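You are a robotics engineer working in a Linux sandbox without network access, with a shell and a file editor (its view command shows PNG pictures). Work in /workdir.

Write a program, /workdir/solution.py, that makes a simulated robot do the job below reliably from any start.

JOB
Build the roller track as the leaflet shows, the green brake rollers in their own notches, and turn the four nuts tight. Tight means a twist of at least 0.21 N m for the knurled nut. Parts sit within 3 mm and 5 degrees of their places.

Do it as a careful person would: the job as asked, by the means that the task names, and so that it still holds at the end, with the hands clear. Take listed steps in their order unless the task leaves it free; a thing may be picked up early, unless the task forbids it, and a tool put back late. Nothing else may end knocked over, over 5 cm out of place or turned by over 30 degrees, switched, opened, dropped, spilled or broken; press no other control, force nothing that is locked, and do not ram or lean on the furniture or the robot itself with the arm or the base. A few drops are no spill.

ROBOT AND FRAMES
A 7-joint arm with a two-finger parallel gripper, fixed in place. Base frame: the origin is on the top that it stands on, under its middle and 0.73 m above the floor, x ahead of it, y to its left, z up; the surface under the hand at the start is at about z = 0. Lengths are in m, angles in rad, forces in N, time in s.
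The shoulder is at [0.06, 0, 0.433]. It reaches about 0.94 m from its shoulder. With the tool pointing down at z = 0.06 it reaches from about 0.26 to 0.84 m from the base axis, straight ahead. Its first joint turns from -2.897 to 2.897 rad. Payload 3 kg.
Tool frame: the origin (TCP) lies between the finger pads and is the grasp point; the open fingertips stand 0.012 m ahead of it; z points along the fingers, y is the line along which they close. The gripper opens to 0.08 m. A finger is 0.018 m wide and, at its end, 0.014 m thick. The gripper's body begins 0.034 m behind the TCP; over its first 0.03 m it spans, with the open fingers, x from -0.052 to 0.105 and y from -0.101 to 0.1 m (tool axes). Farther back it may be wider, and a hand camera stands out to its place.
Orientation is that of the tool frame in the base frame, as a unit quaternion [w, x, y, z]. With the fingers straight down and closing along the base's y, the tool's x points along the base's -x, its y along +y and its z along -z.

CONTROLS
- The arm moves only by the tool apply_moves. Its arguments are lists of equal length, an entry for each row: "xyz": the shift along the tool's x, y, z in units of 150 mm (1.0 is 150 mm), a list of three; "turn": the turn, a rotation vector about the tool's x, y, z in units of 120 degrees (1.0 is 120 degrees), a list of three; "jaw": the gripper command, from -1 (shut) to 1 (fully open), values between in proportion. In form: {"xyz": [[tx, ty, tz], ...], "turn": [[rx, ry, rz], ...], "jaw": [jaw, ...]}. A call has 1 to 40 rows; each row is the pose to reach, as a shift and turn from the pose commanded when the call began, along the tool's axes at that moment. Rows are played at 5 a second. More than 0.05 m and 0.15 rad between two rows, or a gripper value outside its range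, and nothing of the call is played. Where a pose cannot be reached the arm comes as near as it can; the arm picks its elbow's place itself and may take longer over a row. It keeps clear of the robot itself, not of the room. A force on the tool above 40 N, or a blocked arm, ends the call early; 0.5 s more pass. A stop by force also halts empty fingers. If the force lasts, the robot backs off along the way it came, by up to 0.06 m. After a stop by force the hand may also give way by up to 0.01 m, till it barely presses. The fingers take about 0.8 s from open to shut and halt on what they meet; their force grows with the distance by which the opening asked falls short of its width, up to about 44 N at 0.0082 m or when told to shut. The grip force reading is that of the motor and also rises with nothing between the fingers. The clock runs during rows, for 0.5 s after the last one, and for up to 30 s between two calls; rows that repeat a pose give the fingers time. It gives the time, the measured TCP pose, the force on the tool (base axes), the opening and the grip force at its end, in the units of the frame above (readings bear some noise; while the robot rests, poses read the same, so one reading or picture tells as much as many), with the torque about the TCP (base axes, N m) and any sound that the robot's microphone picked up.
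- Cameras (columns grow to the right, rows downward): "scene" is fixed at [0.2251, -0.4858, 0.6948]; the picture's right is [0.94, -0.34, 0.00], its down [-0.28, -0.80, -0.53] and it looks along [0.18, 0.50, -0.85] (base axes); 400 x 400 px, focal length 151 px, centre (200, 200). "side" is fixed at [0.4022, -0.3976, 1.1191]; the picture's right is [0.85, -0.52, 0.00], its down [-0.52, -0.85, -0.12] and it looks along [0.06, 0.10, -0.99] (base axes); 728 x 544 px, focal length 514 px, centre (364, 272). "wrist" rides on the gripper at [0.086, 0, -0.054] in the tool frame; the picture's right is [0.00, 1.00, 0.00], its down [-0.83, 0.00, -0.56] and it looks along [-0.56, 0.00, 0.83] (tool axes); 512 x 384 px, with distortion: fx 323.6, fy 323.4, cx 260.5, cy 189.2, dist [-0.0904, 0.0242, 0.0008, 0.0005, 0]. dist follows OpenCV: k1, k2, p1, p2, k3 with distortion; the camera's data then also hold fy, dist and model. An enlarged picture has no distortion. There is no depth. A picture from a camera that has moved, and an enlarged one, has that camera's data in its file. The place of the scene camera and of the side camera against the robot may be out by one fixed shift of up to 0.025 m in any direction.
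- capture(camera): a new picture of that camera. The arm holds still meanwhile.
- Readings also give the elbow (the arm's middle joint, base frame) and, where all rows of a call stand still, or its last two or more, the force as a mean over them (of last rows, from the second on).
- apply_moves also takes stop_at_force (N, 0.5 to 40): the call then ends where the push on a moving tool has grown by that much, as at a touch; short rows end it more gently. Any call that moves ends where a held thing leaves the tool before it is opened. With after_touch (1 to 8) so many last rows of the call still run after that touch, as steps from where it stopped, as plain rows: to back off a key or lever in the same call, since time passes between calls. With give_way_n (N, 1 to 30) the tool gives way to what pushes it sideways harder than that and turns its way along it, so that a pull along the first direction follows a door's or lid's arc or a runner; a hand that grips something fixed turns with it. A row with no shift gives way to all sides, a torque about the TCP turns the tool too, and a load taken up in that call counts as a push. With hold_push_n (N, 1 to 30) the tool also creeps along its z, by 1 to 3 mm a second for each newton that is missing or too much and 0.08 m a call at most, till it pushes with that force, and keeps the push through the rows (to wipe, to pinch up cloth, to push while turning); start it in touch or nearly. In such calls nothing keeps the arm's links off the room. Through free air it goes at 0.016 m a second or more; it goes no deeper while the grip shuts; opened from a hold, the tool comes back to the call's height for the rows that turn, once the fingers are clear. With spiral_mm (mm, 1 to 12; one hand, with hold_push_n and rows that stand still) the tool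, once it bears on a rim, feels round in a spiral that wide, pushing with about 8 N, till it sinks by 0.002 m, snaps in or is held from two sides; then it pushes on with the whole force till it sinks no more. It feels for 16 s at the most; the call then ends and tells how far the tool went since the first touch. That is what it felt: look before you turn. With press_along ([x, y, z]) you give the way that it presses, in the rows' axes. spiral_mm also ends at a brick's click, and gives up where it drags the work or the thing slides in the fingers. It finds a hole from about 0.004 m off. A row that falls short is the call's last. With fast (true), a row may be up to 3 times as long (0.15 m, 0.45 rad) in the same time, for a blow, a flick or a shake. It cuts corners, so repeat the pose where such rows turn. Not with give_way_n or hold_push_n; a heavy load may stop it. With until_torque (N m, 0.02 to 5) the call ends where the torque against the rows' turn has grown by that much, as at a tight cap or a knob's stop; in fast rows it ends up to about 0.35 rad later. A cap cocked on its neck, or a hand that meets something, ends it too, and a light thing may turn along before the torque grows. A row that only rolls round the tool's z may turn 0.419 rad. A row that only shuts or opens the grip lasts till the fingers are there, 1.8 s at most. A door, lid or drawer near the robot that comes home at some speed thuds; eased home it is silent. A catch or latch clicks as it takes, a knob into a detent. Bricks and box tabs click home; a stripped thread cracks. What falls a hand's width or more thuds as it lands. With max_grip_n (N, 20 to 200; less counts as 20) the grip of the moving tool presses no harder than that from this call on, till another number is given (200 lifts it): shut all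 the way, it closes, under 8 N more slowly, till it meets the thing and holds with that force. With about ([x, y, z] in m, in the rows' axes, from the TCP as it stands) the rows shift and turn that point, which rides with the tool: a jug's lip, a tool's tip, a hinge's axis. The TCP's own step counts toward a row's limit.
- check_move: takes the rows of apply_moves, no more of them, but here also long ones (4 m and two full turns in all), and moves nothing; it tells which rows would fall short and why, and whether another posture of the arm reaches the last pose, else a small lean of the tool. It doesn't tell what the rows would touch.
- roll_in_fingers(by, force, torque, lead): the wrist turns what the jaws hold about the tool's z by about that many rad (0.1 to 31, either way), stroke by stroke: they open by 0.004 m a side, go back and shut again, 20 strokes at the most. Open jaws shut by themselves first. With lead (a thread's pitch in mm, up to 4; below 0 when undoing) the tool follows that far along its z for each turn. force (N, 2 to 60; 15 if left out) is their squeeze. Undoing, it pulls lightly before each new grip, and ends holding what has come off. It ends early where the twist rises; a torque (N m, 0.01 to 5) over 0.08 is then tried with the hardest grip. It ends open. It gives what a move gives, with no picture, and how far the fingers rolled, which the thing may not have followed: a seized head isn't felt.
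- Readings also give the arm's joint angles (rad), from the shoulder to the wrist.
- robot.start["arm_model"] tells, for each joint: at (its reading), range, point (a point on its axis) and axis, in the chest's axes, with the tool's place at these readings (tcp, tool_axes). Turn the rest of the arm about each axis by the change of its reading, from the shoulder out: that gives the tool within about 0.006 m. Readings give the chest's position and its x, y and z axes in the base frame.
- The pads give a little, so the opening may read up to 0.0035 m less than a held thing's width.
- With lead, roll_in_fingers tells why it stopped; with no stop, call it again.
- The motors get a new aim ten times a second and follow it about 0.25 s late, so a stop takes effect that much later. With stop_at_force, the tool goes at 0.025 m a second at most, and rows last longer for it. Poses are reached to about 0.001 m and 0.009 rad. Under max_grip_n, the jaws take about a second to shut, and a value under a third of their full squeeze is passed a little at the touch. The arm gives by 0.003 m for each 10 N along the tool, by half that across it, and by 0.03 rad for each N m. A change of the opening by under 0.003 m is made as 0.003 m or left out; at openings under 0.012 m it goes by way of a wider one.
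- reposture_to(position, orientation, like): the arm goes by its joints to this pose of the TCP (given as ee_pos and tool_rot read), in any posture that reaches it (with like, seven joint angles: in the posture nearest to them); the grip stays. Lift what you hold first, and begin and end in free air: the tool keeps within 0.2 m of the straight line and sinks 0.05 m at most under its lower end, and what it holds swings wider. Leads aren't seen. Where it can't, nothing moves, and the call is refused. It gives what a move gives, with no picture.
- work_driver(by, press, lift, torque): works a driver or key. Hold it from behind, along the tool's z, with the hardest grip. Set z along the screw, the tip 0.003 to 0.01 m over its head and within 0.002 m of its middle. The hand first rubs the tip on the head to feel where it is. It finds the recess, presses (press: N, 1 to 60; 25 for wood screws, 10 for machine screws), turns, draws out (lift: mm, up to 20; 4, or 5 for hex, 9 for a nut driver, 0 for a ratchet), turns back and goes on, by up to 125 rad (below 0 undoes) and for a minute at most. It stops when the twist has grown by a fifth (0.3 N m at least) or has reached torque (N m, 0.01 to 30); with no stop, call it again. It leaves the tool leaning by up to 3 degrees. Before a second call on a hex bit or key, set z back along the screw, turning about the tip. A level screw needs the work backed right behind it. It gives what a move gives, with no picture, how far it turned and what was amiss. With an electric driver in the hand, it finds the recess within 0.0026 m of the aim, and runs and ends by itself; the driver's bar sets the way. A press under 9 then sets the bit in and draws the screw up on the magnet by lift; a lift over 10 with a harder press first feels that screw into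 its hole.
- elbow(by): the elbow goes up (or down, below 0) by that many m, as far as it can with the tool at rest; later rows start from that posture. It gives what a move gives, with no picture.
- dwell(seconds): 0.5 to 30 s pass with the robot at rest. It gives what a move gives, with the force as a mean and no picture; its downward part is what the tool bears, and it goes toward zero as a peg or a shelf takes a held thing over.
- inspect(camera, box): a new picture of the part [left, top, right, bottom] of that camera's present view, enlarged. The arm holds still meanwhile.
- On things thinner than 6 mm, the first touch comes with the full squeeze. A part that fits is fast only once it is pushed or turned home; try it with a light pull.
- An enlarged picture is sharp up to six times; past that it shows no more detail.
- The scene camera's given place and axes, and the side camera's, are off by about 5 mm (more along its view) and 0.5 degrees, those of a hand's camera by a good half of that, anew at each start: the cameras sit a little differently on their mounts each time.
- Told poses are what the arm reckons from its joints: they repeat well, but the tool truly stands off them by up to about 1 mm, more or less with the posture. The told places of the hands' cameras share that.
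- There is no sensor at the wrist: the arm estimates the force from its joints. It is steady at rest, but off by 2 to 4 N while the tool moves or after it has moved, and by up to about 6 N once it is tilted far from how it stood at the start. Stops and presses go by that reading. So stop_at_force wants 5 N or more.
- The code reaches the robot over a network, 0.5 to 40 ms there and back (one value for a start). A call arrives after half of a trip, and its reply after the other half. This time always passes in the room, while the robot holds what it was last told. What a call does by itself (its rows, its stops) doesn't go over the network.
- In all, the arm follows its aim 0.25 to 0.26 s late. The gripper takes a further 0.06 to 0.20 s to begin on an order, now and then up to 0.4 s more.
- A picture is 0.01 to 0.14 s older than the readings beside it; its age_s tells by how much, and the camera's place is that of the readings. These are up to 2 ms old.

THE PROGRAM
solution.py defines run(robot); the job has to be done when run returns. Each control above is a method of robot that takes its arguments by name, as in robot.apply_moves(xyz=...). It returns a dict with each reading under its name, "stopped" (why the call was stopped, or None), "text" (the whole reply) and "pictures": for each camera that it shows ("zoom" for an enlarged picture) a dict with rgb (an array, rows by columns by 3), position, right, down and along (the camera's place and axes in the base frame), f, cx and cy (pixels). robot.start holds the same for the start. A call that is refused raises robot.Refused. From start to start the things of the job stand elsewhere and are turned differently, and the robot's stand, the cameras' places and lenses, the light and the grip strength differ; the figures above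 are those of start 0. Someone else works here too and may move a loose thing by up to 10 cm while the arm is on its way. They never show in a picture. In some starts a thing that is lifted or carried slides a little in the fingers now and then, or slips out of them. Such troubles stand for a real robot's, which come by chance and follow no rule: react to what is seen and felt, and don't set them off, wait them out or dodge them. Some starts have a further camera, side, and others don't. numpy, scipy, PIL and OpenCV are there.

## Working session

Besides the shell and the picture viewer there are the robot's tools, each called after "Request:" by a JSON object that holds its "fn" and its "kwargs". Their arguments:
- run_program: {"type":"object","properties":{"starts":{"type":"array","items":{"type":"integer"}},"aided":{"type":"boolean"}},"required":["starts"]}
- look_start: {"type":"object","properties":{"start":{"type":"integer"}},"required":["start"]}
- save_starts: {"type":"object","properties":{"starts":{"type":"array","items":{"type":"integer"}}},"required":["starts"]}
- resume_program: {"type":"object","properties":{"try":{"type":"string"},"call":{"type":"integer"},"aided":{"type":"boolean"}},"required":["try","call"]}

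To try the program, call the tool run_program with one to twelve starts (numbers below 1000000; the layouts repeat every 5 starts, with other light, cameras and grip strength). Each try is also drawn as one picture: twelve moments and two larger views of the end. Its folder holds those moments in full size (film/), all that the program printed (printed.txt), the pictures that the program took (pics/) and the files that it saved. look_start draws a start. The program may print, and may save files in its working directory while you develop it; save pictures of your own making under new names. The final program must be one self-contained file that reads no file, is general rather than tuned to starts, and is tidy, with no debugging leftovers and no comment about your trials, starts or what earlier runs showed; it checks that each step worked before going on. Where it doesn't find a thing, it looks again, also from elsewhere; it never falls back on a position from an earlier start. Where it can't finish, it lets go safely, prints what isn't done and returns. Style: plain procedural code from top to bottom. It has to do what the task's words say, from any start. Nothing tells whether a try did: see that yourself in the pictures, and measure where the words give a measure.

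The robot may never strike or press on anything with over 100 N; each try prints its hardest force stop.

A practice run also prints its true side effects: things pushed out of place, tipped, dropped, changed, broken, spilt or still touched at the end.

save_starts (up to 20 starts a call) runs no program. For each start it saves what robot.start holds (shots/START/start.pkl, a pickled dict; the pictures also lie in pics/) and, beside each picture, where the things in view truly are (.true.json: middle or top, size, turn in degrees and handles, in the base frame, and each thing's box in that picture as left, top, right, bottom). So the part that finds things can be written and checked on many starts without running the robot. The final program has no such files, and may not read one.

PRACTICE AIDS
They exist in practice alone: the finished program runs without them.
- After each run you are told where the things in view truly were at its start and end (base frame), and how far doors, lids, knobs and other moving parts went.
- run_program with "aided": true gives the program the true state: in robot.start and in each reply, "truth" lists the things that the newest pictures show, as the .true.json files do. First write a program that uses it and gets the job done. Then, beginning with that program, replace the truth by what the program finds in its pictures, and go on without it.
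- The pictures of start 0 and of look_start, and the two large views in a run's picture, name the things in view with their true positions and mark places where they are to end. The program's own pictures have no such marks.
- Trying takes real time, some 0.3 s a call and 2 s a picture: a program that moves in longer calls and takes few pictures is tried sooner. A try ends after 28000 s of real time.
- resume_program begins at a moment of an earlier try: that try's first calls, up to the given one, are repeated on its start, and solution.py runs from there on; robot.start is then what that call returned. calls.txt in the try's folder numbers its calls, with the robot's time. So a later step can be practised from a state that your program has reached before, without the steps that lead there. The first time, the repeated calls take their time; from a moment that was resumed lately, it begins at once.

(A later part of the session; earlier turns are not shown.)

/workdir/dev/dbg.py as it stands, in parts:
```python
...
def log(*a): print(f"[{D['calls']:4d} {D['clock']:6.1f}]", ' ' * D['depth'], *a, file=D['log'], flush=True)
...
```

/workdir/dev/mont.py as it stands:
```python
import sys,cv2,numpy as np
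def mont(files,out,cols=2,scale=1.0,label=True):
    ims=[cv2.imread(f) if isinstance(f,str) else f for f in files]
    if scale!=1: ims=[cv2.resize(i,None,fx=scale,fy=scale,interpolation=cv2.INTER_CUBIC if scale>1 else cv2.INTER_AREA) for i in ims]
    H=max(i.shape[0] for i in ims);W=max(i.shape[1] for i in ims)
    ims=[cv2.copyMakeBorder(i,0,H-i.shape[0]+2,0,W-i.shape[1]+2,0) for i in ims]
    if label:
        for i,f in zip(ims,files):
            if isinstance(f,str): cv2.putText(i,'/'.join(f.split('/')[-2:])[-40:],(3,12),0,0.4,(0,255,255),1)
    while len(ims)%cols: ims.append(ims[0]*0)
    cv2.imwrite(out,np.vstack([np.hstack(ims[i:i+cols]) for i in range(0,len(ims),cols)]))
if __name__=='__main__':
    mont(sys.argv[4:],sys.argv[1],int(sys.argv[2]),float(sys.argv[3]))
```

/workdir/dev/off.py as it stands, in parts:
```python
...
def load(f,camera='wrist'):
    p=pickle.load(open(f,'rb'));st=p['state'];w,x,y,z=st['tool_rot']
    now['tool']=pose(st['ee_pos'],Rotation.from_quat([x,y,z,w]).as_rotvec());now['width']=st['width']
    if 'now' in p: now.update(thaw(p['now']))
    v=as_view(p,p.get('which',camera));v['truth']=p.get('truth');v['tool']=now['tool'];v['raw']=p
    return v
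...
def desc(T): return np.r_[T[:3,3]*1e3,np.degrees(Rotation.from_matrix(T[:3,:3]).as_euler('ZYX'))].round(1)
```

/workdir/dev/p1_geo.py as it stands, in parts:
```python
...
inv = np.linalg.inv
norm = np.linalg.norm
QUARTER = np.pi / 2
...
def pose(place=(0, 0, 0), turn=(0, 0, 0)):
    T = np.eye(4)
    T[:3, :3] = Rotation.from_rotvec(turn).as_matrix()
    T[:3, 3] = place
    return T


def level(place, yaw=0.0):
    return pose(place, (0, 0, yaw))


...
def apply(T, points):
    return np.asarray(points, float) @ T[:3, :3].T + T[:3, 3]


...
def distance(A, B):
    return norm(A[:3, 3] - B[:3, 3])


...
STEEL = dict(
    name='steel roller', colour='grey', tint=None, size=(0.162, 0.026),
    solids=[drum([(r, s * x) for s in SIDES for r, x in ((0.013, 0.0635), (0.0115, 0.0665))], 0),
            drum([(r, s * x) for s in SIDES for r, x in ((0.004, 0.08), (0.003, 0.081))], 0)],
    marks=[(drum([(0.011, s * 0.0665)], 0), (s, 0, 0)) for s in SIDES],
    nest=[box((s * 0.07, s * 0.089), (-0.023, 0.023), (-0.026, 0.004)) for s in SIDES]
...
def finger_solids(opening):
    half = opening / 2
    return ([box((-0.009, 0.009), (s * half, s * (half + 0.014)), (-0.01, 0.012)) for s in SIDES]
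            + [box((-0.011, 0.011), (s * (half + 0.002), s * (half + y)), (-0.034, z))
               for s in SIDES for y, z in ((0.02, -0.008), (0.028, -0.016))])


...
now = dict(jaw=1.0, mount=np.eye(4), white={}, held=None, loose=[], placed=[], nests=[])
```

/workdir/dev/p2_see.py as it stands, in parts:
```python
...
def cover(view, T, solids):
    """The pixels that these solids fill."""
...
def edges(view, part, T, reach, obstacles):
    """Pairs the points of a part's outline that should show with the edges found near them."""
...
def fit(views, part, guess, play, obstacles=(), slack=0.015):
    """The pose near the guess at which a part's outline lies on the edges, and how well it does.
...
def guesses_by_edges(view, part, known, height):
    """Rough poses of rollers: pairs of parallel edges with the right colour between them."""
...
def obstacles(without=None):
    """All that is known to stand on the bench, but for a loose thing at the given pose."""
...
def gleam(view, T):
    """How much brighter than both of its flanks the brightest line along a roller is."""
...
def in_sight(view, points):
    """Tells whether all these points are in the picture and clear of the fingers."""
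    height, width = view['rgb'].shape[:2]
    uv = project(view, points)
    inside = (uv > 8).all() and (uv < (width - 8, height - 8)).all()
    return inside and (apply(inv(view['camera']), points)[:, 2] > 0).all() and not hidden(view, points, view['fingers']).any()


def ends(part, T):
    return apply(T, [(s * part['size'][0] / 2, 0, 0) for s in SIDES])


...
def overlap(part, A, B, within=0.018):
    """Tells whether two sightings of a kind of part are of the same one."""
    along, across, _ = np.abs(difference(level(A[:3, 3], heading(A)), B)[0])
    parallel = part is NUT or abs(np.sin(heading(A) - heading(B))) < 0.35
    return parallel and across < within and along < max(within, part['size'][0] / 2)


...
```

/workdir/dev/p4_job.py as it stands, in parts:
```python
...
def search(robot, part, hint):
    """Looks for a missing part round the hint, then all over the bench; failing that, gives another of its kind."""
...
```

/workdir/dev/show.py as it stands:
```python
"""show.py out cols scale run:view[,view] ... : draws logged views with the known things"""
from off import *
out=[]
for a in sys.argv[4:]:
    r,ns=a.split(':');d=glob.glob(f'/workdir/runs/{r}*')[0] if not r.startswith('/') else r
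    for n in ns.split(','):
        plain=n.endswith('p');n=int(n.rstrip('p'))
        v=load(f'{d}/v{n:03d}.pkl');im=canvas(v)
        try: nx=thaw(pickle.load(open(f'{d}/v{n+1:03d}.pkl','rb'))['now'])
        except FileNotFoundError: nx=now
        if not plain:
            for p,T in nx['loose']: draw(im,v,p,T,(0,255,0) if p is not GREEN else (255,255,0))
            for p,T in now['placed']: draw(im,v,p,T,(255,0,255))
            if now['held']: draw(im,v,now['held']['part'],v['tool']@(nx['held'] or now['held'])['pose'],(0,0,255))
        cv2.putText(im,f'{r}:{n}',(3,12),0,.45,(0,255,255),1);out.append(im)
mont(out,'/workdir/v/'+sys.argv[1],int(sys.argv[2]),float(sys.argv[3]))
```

View /workdir/v/a.png

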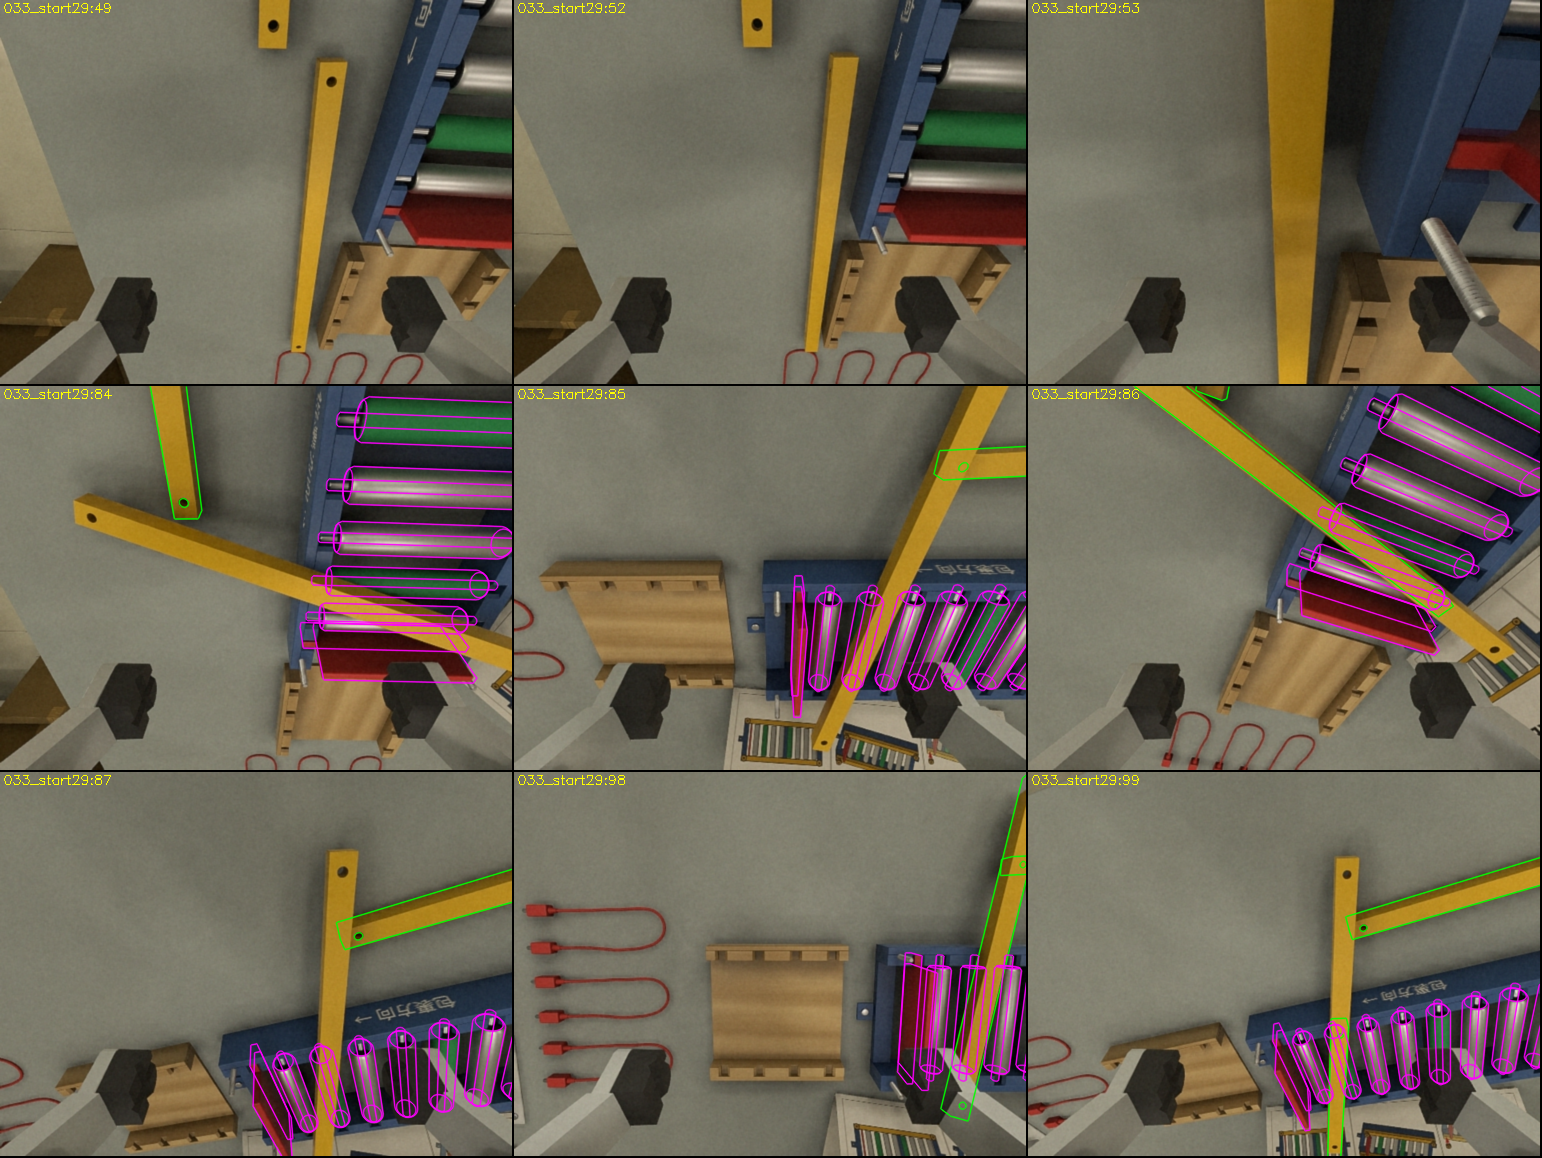

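```bash
cd /workdir/dev; python3 - <<'E'
from off import *
out=[]
for n,c in ((49,(331,82)),(49,(272,30)),(84,(92,132)),(84,(184,118)),(87,(342,100)),(52,(330,82))):
    v=load(f'/workdir/runs/033_start29/v{n:03d}.pkl')
    im=v['raw']['rgb'][...,::-1]
    out.append(cv2.resize(np.ascontiguousarray(im[max(0,c[1]-28):c[1]+28,c[0]-28:c[0]+28]),(392,392),interpolation=cv2.INTER_CUBIC))
    print(n,[{k:x for k,x in t.items() if k not in('box','size')} for t in v['truth'] if 'rail' in t['name']])
mont(out,'/workdir/v/a.png',3,1)
E
cd ..; for d in runs/03[03]*; do echo -n "$d "; grep -B1 -A0 "" /dev/null; awk '/pick \(, rail/{f=1} f&&/apply 2 /{print $0; f=0}' $d/log.txt | sed -e 's/.* w \([0-9.]*\) .*/\1/' | tr '\n' ' '; echo; done
```

```text
49 [{'name': 'guide rail', 'centre': [0.321, -0.403, 0.009], 'yaw': 2.0, 'tilt': 0, 'foot_top_z': [0.0, 0.018]}, {'name': 'guide rail', 'centre': [0.726, -0.335, 0.009], 'yaw': 4.0, 'tilt': 0, 'foot_top_z': [0.0, 0.018]}]
49 [{'name': 'guide rail', 'centre': [0.321, -0.403, 0.009], 'yaw': 2.0, 'tilt': 0, 'foot_top_z': [0.0, 0.018]}, {'name': 'guide rail', 'centre': [0.726, -0.335, 0.009], 'yaw': 4.0, 'tilt': 0, 'foot_top_z': [0.0, 0.018]}]
84 [{'name': 'guide rail', 'centre': [0.321, -0.403, 0.009], 'yaw': 2.0, 'tilt': 0, 'foot_top_z': [0.0, 0.018]}, {'name': 'guide rail', 'centre': [0.561, -0.284, 0.056], 'yaw': 75.0, 'tilt': 9, 'foot_top_z': [0.015, 0.098]}]
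84 [{'name': 'guide rail', 'centre': [0.321, -0.403, 0.009], 'yaw': 2.0, 'tilt': 0, 'foot_top_z': [0.0, 0.018]}, {'name': 'guide rail', 'centre': [0.561, -0.284, 0.056], 'yaw': 75.0, 'tilt': 9, 'foot_top_z': [0.015, 0.098]}]
87 [{'name': 'guide rail', 'centre': [0.321, -0.403, 0.009], 'yaw': 2.0, 'tilt': 0, 'foot_top_z': [0.0, 0.018]}, {'name': 'guide rail', 'centre': [0.561, -0.284, 0.056], 'yaw': 75.0, 'tilt': 9, 'foot_top_z': [0.015, 0.098]}]
52 [{'name': 'guide rail', 'centre': [0.321, -0.403, 0.009], 'yaw': 2.0, 'tilt': 0, 'foot_top_z': [0.0, 0.018]}, {'name': 'guide rail', 'centre': [0.723, -0.321, 0.01], 'yaw': 3.0, 'tilt': 90, 'foot_top_z': [0.0, 0.02]}]
runs/030_start21 0.0196 
runs/030_start22 0.0198 0.0198 
runs/030_start23 0.0197 0.0197 
runs/030_start24 
runs/030_start25 0.0198 0.0198 
runs/030_start26 0.0198 0.0198 
runs/030_start27 0.0198 0.0198 
runs/030_start28 0.0198 0.0198 
runs/033_start29 0.0197 0.0176 0.0176 0.0176 0.0176 
runs/033_start30 0.0197 0.0197 
runs/033_start31 0.0197 0.0197 
runs/033_start32 
runs/033_start33 0.0197 0.0197 
runs/033_start34 
runs/033_start35 0.0197 0.0198 
runs/033_start36 0.0195 0.0195 
```

View /workdir/v/a.png

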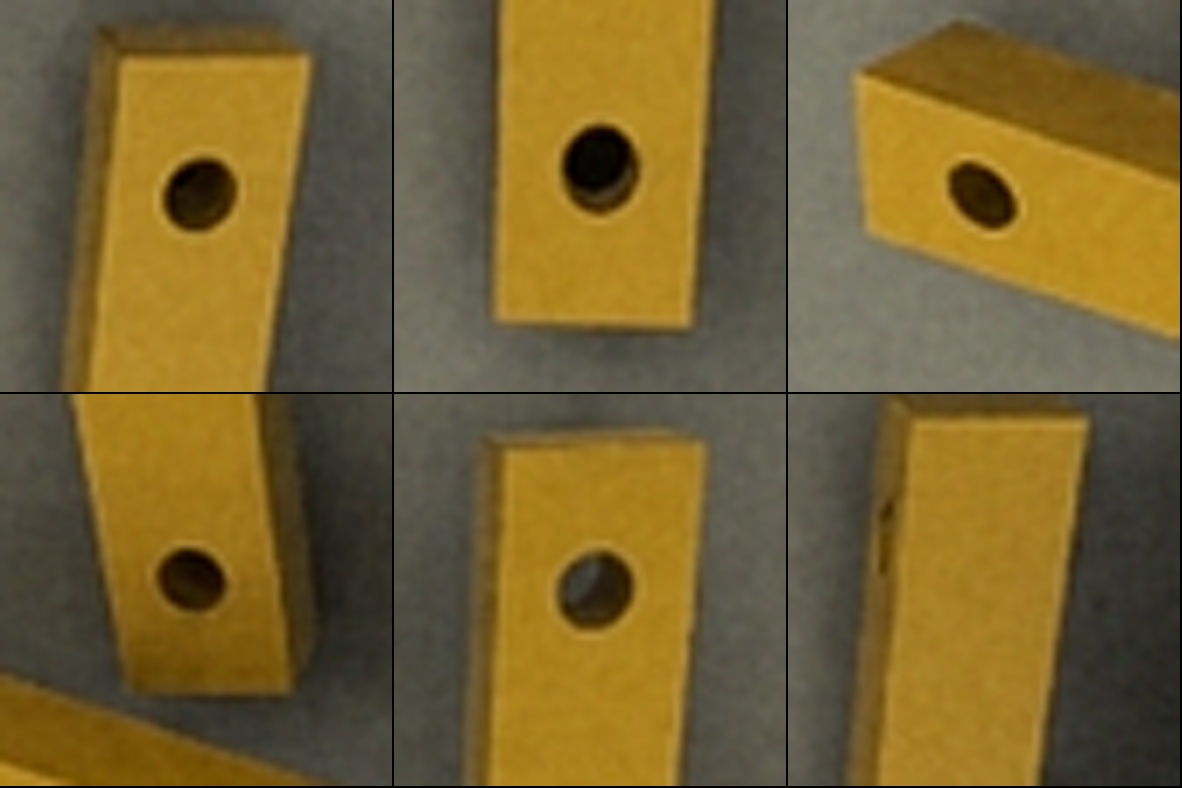

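```bash
cd /workdir; for s in 29 30 31 32 33 34 35 36; do echo "== $s"; ./lg 033_start$s 14 28 400 | grep -E "stock" | tail -1; done; ./lg 033_start34 14 27 160 | grep -E "view|apply" | cut -c1-130; cat runs/033_start34/printed.txt
```

```text
== 29
[ 23 39.0] stock (view13,(steel roller),False) steel [121,-204,24,90]; steel [167,-201,25,90]; steel [73,-202,25,89]; steel [736,-207,22,90]; steel [782,-207,24,90]
== 30
[ 23 38.8] stock (view13,(steel roller),False) steel [168,-197,24,90]; steel [782,-208,24,90]; steel [736,-207,21,90]
== 31
[ 22 39.1] stock (view12,(steel roller),False) steel [121,-204,24,90]; steel [167,-204,24,91]; steel [73,-202,25,90]; steel [736,-207,24,90]; steel [782,-208,25,90]
== 32
[ 28 45.2] stock (view14,(steel roller),False) steel [120,-204,24,90]; steel [167,-196,24,90]; steel [783,-208,26,90]; steel [736,-207,22,90]
== 33
[ 23 39.4] stock (view13,(steel roller),False) steel [121,-205,25,90]; steel [736,-207,22,90]; steel [783,-208,24,90]
== 34
[ 24 39.4] stock (view14,(steel roller),False) steel [121,-203,24,90]; steel [168,-204,24,91]; steel [736,-207,22,90]; steel [783,-208,25,90]
== 35
[ 24 38.9] stock (view14,(steel roller),False) steel [121,-204,24,90]; steel [73,-203,25,90]; steel [783,-208,25,90]; steel [736,-207,22,90]
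== 36
[ 27 44.4] stock (view12,(steel roller),False) steel [121,-204,24,90]; steel [168,-204,24,90]; steel [74,-202,24,89]; steel [736,-206,21,90]; steel [783,-207,25,90]
[ 14 20.0] view 8 wrist
[ 15 20.0] view 9 wrist
[ 16 20.0] view 10 wrist
[ 17 23.3] . apply 13 [806.3,-278.1,309.8,90.0,25.7,-0.2] w 0.0802 F [-0.3,-2.2,0.4] q [-0.4,0.9,0.1,1.1,-0.6,1.1,-1.6] 
[ 18 23.3] view 11 wrist
[ 18 23.3] stock (view11,(steel roller,green roller,end stop,rail,nut)) steel [783,-207,25,90]; steel [735,-207,26,90]; green [829
[ 19 27.7] . apply 12 [476.0,-267.7,359.6,90.5,26.0,-0.1] w 0.0802 F [0.7,0.2,-0.5] q [-0.6,-0.1,0.1,2.5,-0.6,0.7,-1.6] 
[ 20 27.7] view 12 wrist
[ 20 27.7] stock (view12,(steel roller,green roller,end stop,rail,nut)) steel [783,-207,25,90]; steel [735,-207,26,90]; green [829
[ 21 32.4] . apply 14 [105.2,-404.2,219.6,90.1,0.2,0.0] w 0.0802 F [0.1,0.2,1.6] q [-0.7,0.0,-0.7,2.7,0.1,0.4,-3.1] 
[ 22 32.4] view 13 wrist
[ 22 32.4] stock (view13,(steel roller,green roller,end stop,rail,nut)) steel [783,-207,25,90]; steel [735,-207,26,90]; green [829
[ 23 39.4] . apply 23 [809.5,-243.2,150.8,90.1,-0.0,0.2] w 0.0802 F [0.2,-1.4,0.4] q [-0.2,1.2,-0.2,0.9,0.2,1.1,-1.9] 
[ 24 39.4] view 14 wrist
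[ 24 39.4] stock (view14,(steel roller),False) steel [121,-203,24,90]; steel [168,-204,24,91]; steel [736,-207,22,90]; steel [783,
[ 24 39.4] <- locate ([783.1,-207.9,25.1,90.1,-0.5,-0.0],view14)
[ 24 39.4] pick (,steel roller,[783.1,-207.9,25.1,90.1,-0.5,-0.0],view14)
[ 26 42.3] . apply 5 [783.4,-207.9,64.8,90.2,-0.4,-0.1] w 0.0802 F [-0.7,-0.4,1.3] q [-0.2,1.2,-0.2,1.1,0.2,0.8,-2.0] 
[ 27 42.3] view 15 wrist
[ 27 42.3] fit ((view15),steel roller,[783.1,-207.9,26.0,90.1,0.0,0.0]) -> ([783.3,-208.5,26.0,90.1,0.0,0.0],0.7656)
193 DROP green roller [0.8648, -0.2091, 0.0606]
194 insert [91.8, 0.0, 36.0, 90.0, 0.0, 0.0]) -> False
203 search green roller, [566.6, -205.0, 26.0, 90.0,  -> [876.0, -206.4, 26.2, 90.4, -0
283 search steel roller, [475.6, -205.1, 0.0, 0.1, 0. -> None
283 install steel roller, [133.7, 0.0, 36.0, 90.0, 0.0 -> False
Not done: steel roller, rail, rail, nut, nut, nut, nut
clock 325.6 calls 305 views 60 real 753 j5 (0.689, 270)
```

```bash
cd /workdir; ./lg 033_start34 255 283 200 | grep -E "view|search" | cut -c1-150; cd dev; python3 show.py a.png 3 1 033_start34:12,13 033_start33:12 033_start30:12 033_start34:46,47,48,52,53
```

```text
[ 259 238.1] view 46 wrist
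[ 259 238.1] fit ((view46),frame,[475.6,-205.1,0.0,0.1,0.0,0.0]) -> ([475.5,-205.3,0.0,0.1,0.0,0.0],0.9495)
[ 265 247.2] view 47 wrist
[ 265 247.2] fit ((view47),green roller,[567.4,-204.9,36.0,90.1,0.0,0.0]) -> ([567.3,-205.3,36.6,90.3,-0.5,-0.0],0.9408)
[ 265 247.2] search (,steel roller,[475.6,-205.1,0.0,0.1,0.0,0.0])
[ 267 249.7] view 48 wrist
[ 267 249.7] stock (view48,(steel roller),True) 
[ 269 254.6] view 49 wrist
[ 269 254.6] stock (view49,(steel roller),True) 
[ 271 259.9] view 50 wrist
[ 271 259.9] stock (view50,(steel roller),True) 
[ 273 265.0] view 51 wrist
[ 273 265.0] stock (view51,(steel roller),True) 
[ 275 269.8] view 52 wrist
[ 275 269.8] stock (view52,(steel roller),True) 
[ 277 274.1] view 53 wrist
[ 277 274.1] stock (view53,(steel roller),True) 
[ 279 279.1] view 54 wrist
[ 279 279.1] stock (view54,(steel roller),True) 
[ 281 283.3] view 55 wrist
[ 281 283.3] stock (view55,(steel roller),True) 
[ 283 288.3] view 56 wrist
[ 283 288.3] stock (view56,(steel roller),True) 
[ 283 288.3] <- search None
```

View /workdir/v/a.png

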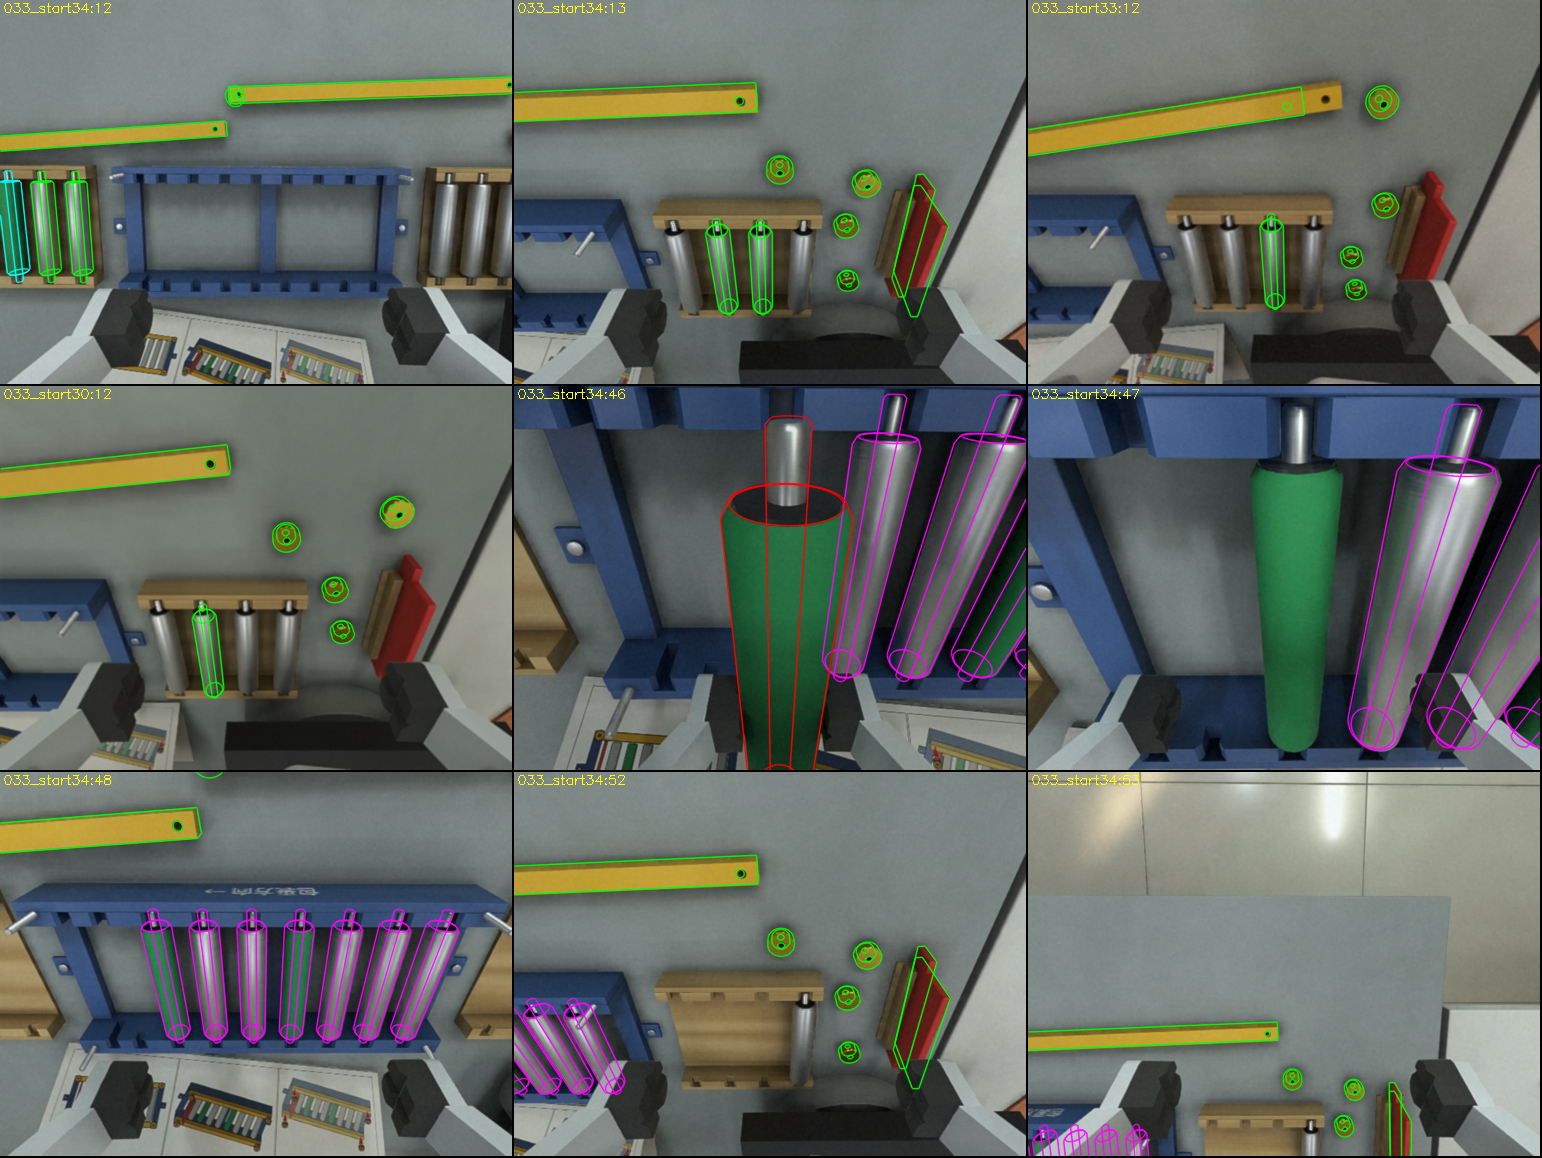

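```bash
cd /workdir/dev; cat > o16.py <<'E'
from off import *
import off
for s,n in ((34,13),(33,12),(30,12),(34,52),(32,13),(32,43),(32,46)):
    v=load(f'/workdir/runs/033_start{s}/v{n:03d}.pkl')
    known=cv2.dilate(cover(v,now['tool'],finger_solids(now['width'])),np.ones((5,5),np.uint8))>0
    t=time.time();G=guesses_by_edges(v,STEEL,known,0.026);print(s,n,'time',round(time.time()-t,2))
    for g in G:
        t=time.time()
        T,a=fit([v],STEEL,g,STEEL['play'],obstacles(g),0.008)
        print('   ',desc(g)[:4],desc(T)[:5],round(a,2),'gleam',round(float(gleam(v,T)),2),round(time.time()-t,2))
E
python3 o16.py
```

```text
34 13 time 0.55
    [ 170.  -196.5   26.    90. ] [ 167.7 -204.2   24.    90.6   -0.5] 0.64 gleam 0.36 0.05
    [ 122. -195.   26.   90.] [ 121.1 -202.8   23.7   90.2   -0.2] 0.71 gleam 0.38 0.05
    [  75.5 -196.5   26.    90. ] [  73.6 -198.7   27.3   89.    -0.1] 0.44 gleam 0.3 0.05
    [ 213.5 -196.5   26.    87. ] [ 211.6 -200.2   25.    86.7   -0.1] 0.47 gleam 0.13 0.05
    [ -92.5 -247.5   26.    90. ] [ -94.1 -242.7   26.1   98.3   -0. ] 0.09 gleam 0.0 0.05
    [ 228.5 -202.5   26.    81. ] [ 229.6 -204.9   25.7   77.    -0.2] 0.39 gleam 0.05 0.05
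    [  -1. -249.   26.   99.] [  -2.8 -245.1   26.2   99.6   -0. ] 0.17 gleam 0.04 0.05
    [  47.  -229.5   26.    99. ] [  49.5 -238.6   26.9  101.1   -0.5] 0.2 gleam 0.08 0.05
    [ 240.5 -235.5   26.    87. ] [ 237.7 -232.8   26.9   88.3   -0.1] 0.21 gleam 0.1 0.05
    [ 236.  -331.5   26.    75. ] [ 233.3 -332.5   26.1   73.5   -0.1] 0.24 gleam 0.02 0.06
    [ -77.5 -307.5   26.   108. ] [ -76.3 -305.8   26.2  112.    -0. ] 0.04 gleam 0.0 0.05
    [ -49. -141.   26.  147.] [ -48.3 -143.6   25.6  151.8    0.1] 0.44 gleam 0.15 0.05
33 12 time 0.39
    [ 122.8 -196.7   26.    90. ] [ 121.3 -204.6   24.6   90.1   -0.8] 0.71 gleam 0.42 0.03
    [ 169.3 -196.7   26.    90. ] [ 167.5 -202.3   24.6   90.3   -0.4] 0.44 gleam 0.35 0.03
    [  73.3 -196.7   26.    90. ] [  73.1 -201.7   25.    89.1    0.6] 0.48 gleam 0.4 0.03
    [ 212.8 -196.7   26.    87. ] [ 211.3 -199.5   24.2   86.2    0.4] 0.44 gleam 0.15 0.03
    [ -91.7 -252.2   26.    90. ] [ -88.7 -262.5   24.7   90.     0. ] 0.27 gleam 0.57 0.03
    [ 242.8 -154.7   26.    90. ] [ 240.7 -163.9   26.5   84.3   -0.8] 0.41 gleam 0.0 0.03
    [  47.8 -202.7   26.   102. ] [  47.1 -199.9   26.3   99.2   -0. ] 0.28 gleam 0.12 0.03
    [  -3.2 -211.7   26.    99. ] [  -2.2 -214.4   24.5   99.3    0.7] 0.14 gleam 0.02 0.03
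    [ 239.8 -310.7   26.    75. ] [ 240.9 -307.8   24.5   78.3    0.5] 0.24 gleam 0.0 0.03
    [203.8 -97.7  26.    0. ] [205.8 -95.7  26.   -6.3   0.2] 0.33 gleam 0.0 0.02
    [ 227.8 -205.7   26.    81. ] [ 229.3 -209.9   25.4   76.8   -0.2] 0.35 gleam 0.03 0.03
    [ -76.7 -312.2   26.   108. ] [ -73.5 -320.1   25.8  107.2    0.1] 0.07 gleam 0.01 0.03
30 12 time 0.4
    [ 170.6 -195.4   26.    90. ] [ 167.7 -197.    24.2   89.7    0.1] 0.5 gleam 0.3 0.03
    [ 122.6 -195.4   26.    90. ] [ 121.2 -196.9   25.1   90.2   -0.2] 0.39 gleam 0.33 0.03
    [ 212.6 -195.4   26.    87. ] [ 211.2 -199.7   24.3   85.9    0.3] 0.46 gleam 0.11 0.03
    [  73.1 -195.4   26.    90. ] [  73.5 -202.2   26.8   89.2   -0.2] 0.38 gleam 0.33 0.03
    [ 241.1 -171.4   26.    90. ] [ 240.  -171.6   26.4   85.7    0. ] 0.36 gleam 0.07 0.03
    [ -91.9 -261.4   26.    90. ] [ -87.6 -267.    24.4   89.8    0. ] 0.14 gleam 0.9 0.03
    [ 197.6 -108.4   26.   171. ] [ 193.8 -107.    26.1  179.7    0.2] 0.31 gleam 0.06 0.02
    [ 226.1 -214.9   26.    69. ] [ 227.  -218.2   25.7   67.9    0. ] 0.32 gleam 0.07 0.03
    [ 241.1 -277.9   26.    90. ] [ 240.9 -278.    26.6   94.8    0. ] 0.09 gleam 0.1 0.03
    [ -76.9 -310.9   26.   108. ] [ -76.3 -315.    25.5  105.2    0.1] 0.07 gleam 0.01 0.03
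    [ 155.6 -204.4   26.    93. ] [ 152.4 -201.6   27.7   96.3   -0.6] 0.35 gleam 0.0 0.03
    [  43.1 -244.9   26.   102. ] [  39.9 -246.4   26.5  105.     0. ] 0.11 gleam 0.01 0.03
34 52 time 0.43
    [  75.1 -195.5   26.    90. ] [  71.9 -194.7   26.2   90.2    0.4] 0.5 gleam 0.19 0.05
    [ -92.9 -246.5   26.    90. ] [ -86.1 -257.7   25.3   89.7   -0. ] 0.2 gleam 1.02 0.04
    [ 238.6 -171.5   26.    90. ] [ 237.  -173.5   25.5   88.6    0.1] 0.23 gleam 0.07 0.06
    [ 331.6 -195.5   26.    84. ] [ 331.6 -195.5   26.    84.     0. ] 0.0 gleam 0.57 0.01
    [  -1.4 -249.5   26.    99. ] [  -0.8 -259.3   26.1   96.5    0. ] 0.19 gleam 0.01 0.07
    [  46.6 -228.5   26.    99. ] [  48.  -236.8   27.2   98.3   -0.6] 0.17 gleam 0.12 0.07
    [ 235.6 -332.    26.    75. ] [ 235.8 -331.1   26.3   80.6   -0. ] 0.23 gleam 0.03 0.07
    [-121.4 -243.5   26.    90. ] [-120.1 -255.    25.5   90.1   -0. ] 0.13 gleam 0.01 0.07
    [ -77.9 -308.    26.   108. ] [ -75.3 -307.2   26.4  103.6    0. ] 0.07 gleam 0.01 0.07
    [ 238.6 -261.5   26.    96. ] [ 238.7 -254.1   27.5   94.1   -0.1] 0.13 gleam 0.07 0.07
    [ 304.6 -242.    26.    90. ] [ 304.8 -243.2   26.1   91.5    0.1] 0.29 gleam 0.0 0.07
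    [   9.1 -222.5   26.   129. ] [   8.6 -220.1   25.4  128.6    0.4] 0.21 gleam 0.05 0.07
32 13 time 0.49
    [ 168.3 -193.9   26.    90. ] [ 166.8 -195.6   23.8   89.9    0.2] 0.53 gleam 0.33 0.05
    [ 121.8 -195.4   26.    90. ] [ 119.7 -203.6   24.2   89.9   -0.5] 0.63 gleam 0.36 0.05
    [  72.3 -195.4   26.    90. ] [  72.3 -196.2   26.6   89.5    0.2] 0.35 gleam 0.27 0.04
    [ 211.8 -195.4   26.    87. ] [ 210.4 -198.6   24.2   86.1    0.4] 0.44 gleam 0.11 0.04
    [ -94.2 -259.9   26.    90. ] [ -94.  -268.1   25.5   97.3   -0.1] 0.07 gleam 0.0 0.05
    [ 229.8 -207.4   26.    75. ] [ 228.9 -208.7   25.1   76.4   -0.1] 0.42 gleam 0.02 0.05
    [ 247.8 -312.4   26.    90. ] [ 242.5 -316.3   26.1   91.2   -0.2] 0.32 gleam 0.01 0.05
    [  55.8 -205.9   26.   111. ] [  56.4 -204.6   25.7  115.    -0. ] 0.33 gleam 0.03 0.05
    [  -7.2 -193.9   26.   108. ] [  -2.9 -198.9   26.2  107.4   -0. ] 0.53 gleam 0.11 0.05
    [  40.8 -219.4   26.    90. ] [  44.7 -213.7   27.2   91.1   -0.1] 0.15 gleam 0.04 0.05
    [ 231.3 -325.9   26.    69. ] [ 227.4 -328.2   25.2   66.7    0.2] 0.2 gleam 0.02 0.05
    [  22.8 -225.4   26.   126. ] [  22.7 -229.1   26.3  127.5    0. ] 0.3 gleam 0.06 0.05
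32 43 time 0.42
    [ 386.7 -192.8   26.    90. ] [ 386.7 -192.8   26.    90.     0. ] 0.0 gleam 0.9 0.01
    [470.7 -74.3  26.  177. ] [477.8 -82.2  25.5 175.5  -0. ] 0.87 gleam 0.4 0.03
    [ 677.7 -207.8   26.    90. ] [ 683.9 -202.9   19.7   90.3    0. ] 0.76 gleam 0.17 0.04
    [ 757.2 -101.3   26.     0. ] [ 757.2 -101.3   26.     0.     0. ] 0.0 gleam 0.02 0.02
    [ 409.2 -207.8   26.    90. ] [ 409.2 -207.8   26.    90.     0. ] 0.0 gleam 0.0 0.01
    [566.7 -80.3  26.    0. ] [556.7 -89.2  25.8  -4.3   0.1] 0.88 gleam 0.34 0.03
    [424.2   2.2  26.  159. ] [425.   -0.5  25.8 155.2  -0.1] 0.2 gleam 0.02 0.04
    [487.2  11.2  26.   90. ] [486.8  14.1  26.1  87.8  -0.1] 0.34 gleam 0.08 0.04
    [ 364.2 -195.8   26.    96. ] [ 364.2 -195.8   26.    96.     0. ] 0.0 gleam 0.0 0.01
    [ 484.2 -224.3   26.    81. ] [ 480.7 -221.8   24.3   77.9    0.4] 0.45 gleam 0.35 0.05
    [ 347.7 -173.3   26.   105. ] [ 347.7 -173.3   26.   105.     0. ] 0.0 gleam 0.01 0.01
    [637.2  -2.3  26.   75. ] [634.3   0.3  27.4  75.6  -0.4] 0.27 gleam 0.0 0.04
32 46 time 0.37
    [ 382.6 -196.8   26.    90. ] [ 382.6 -196.8   26.    90.     0. ] 0.0 gleam 0.0 0.01
    [ 664.6 -199.8   26.    90. ] [ 674.5 -199.7   27.3   90.4    0. ] 0.45 gleam 0.04 0.03
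    [ 405.1 -204.3   26.    90. ] [ 405.1 -204.3   26.    90.     0. ] 0.0 gleam 0.81 0.01
    [ 507.1 -256.8   26.   108. ] [ 502.5 -254.6   25.4  107.1    0.3] 0.31 gleam 0.51 0.04
    [ 423.1 -199.8   26.    90. ] [ 423.1 -199.8   26.    90.     0. ] 0.0 gleam 0.0 0.01
    [ 366.1 -198.3   26.    90. ] [ 366.5 -198.4   26.    87.7   -0. ] 0.48 gleam 0.17 0.04
    [426.1 -24.3  26.  168. ] [430.4 -23.9  26.5 175.6   0.1] 0.38 gleam 0.16 0.04
    [ 475.6 -220.8   26.    90. ] [ 474.8 -217.4   26.1   85.9   -0.1] 0.4 gleam 0.0 0.04
    [595.6  76.2  26.   51. ] [596.7  74.7  26.4  53.2   0.1] 0.41 gleam 0.11 0.04
    [ 492.1 -256.8   26.   108. ] [ 496.4 -262.8   23.5  109.7   -1.1] 0.31 gleam 0.01 0.04
    [564.1 -28.8  26.    0. ] [565.9 -34.2  26.1  -4.8  -0. ] 0.27 gleam 0.0 0.04
    [ 496.6 -178.8   26.    90. ] [ 493.4 -181.7   24.4   91.3   -0.1] 0.33 gleam 0.13 0.04
```

```bash
cd /workdir/dev; cat > o17.py <<'E'
"""collects the views in which rollers were looked for, with the true rollers"""
from off import *
import re
items=[]
for d in sorted(glob.glob('/workdir/runs/03[03]_*')):
    for l in open(d+'/log.txt'):
        m=re.search(r'stock \(view(\d+), \(([^)]*)\)',l)
        if m and 'steel' in m.group(2):
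            f=f'{d}/v{int(m.group(1)):03d}.pkl'
            p=pickle.load(open(f,'rb'))
            if p['truth']: items.append(f)
print(len(items)); pickle.dump(items,open('rollviews.pkl','wb'))
p=pickle.load(open(items[0],'rb'));print(sorted({t['name'] for t in p['truth']}))
E
python3 o17.py
cat > o18.py <<'E'
from off import *
import off
items=pickle.load(open('rollviews.pkl','rb'))
def evaluate(f,shift):
    v=load(f)
    known=cover(v,now['tool'],finger_solids(now['width']))
    for other,T in now['placed']: known|=cover(v,T,other['solids'])
    known=cv2.dilate(known,np.ones((5,5),np.uint8))>0
    true=[np.array(t['centre']) for t in v['truth'] if t['name']=='steel roller' and abs(t['centre'][2]-.026)<.001]
    true=[level(c,QUARTER) for c in true]
    rows=[]
    for k,g in enumerate(guesses_by_edges(v,STEEL,known,0.026)):
        e=apply(inv(g),v['camera'][:3,3])
        g=g@pose((shift*e[0]/norm(e[1:]),0,0))
        T,a=fit([v],STEEL,g,STEEL['play'],obstacles(g),0.008)
        P=edges(v,STEEL,T,3,obstacles(T)); P0=edges(dict(v,fingers=[]),STEEL,T,3,[])
        m=[i for i,U in enumerate(true) if overlap(STEEL,g,U,.008) and distance(g,U)<.04]
        rows.append(dict(f=f,k=k,g=g,T=T,a=a,gl=float(gleam(v,T)),n=len(P[0]),n0=len(P0[0]),true=true[m[0]] if m else None,d=distance(g,v['camera']),sight=in_sight(v,ends(STEEL,g))))
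    missed=[(f,desc(U)) for U in true if in_sight(v,ends(STEEL,U)) and not any(r['true'] is U for r in rows)]
    return rows,missed
R,M=[],[]
for f in items[::2]:
    r,m=evaluate(f,0.013);R+=r;M+=m
pickle.dump((R,M),open('o18.pkl','wb'))
print('missed',M)
E
time python3 o18.py
```

```text
196
['end stop', 'green brake roller', 'guide rail', 'knurled nut', 'red lead', 'steel roller']
missed [('/workdir/runs/030_start22/v012.pkl', array([ 783., -208.,   26.,   90.,    0.,    0.])), ('/workdir/runs/030_start22/v012.pkl', array([ 737., -208.,   26.,   90.,    0.,    0.])), ('/workdir/runs/030_start22/v012.pkl', array([ 167., -208.,   26.,   90.,    0.,    0.])), ('/workdir/runs/030_start22/v017.pkl', array([  75., -208.,   26.,   90.,    0.,    0.])), ('/workdir/runs/030_start23/v011.pkl', array([ 213., -208.,   26.,   90.,    0.,    0.])), ('/workdir/runs/030_start23/v011.pkl', array([ 783., -208.,   26.,   90.,    0.,    0.])), ('/workdir/runs/030_start23/v011.pkl', array([ 167., -208.,   26.,   90.,    0.,    0.])), ('/workdir/runs/030_start26/v012.pkl', array([ 783., -208.,   26.,   90.,    0.,    0.])), ('/workdir/runs/030_start26/v012.pkl', array([ 167., -208.,   26.,   90.,    0.,    0.])), ('/workdir/runs/030_start28/v011.pkl', array([ 783., -208.,   26.,   90.,    0.,    0.])), ('/workdir/runs/030_start28/v011.pkl', array([ 167., -208.,   26.,   90.,    0.,    0.])), ('/workdir/runs/033_start30/v011.pkl', array([ 783., -208.,   26.,   90.,    0.,    0.])), ('/workdir/runs/033_start30/v011.pkl', array([ 167., -208.,   26.,   90.,    0.,    0.])), ('/workdir/runs/033_start31/v010.pkl', array([ 783., -208.,   26.,   90.,    0.,    0.])), ('/workdir/runs/033_start31/v010.pkl', array([ 167., -208.,   26.,   90.,    0.,    0.])), ('/workdir/runs/033_start32/v012.pkl',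 array([ 783., -208.,   26.,   90.,    0.,    0.])), ('/workdir/runs/033_start32/v012.pkl', array([ 167., -208.,   26.,   90.,    0.,    0.])), ('/workdir/runs/033_start33/v011.pkl', array([ 213., -208.,   26.,   90.,    0.,    0.])), ('/workdir/runs/033_start33/v011.pkl', array([ 783., -208.,   26.,   90.,    0.,    0.])), ('/workdir/runs/033_start33/v011.pkl', array([ 167., -208.,   26.,   90.,    0.,    0.])), ('/workdir/runs/033_start34/v012.pkl', array([ 783., -208.,   26.,   90.,    0.,    0.])), ('/workdir/runs/033_start34/v012.pkl', array([ 737., -208.,   26.,   90.,    0.,    0.])), ('/workdir/runs/033_start34/v012.pkl', array([ 167., -208.,   26.,   90.,    0.,    0.])), ('/workdir/runs/033_start36/v010.pkl', array([ 213., -208.,   26.,   90.,    0.,    0.])), ('/workdir/runs/033_start36/v010.pkl', array([ 783., -208.,   26.,   90.,    0.,    0.])), ('/workdir/runs/033_start36/v010.pkl', array([ 167., -208.,   26.,   90.,    0.,    0.]))]
real	1m49.582s
user	1m54.775s
sys	0m5.975s
```

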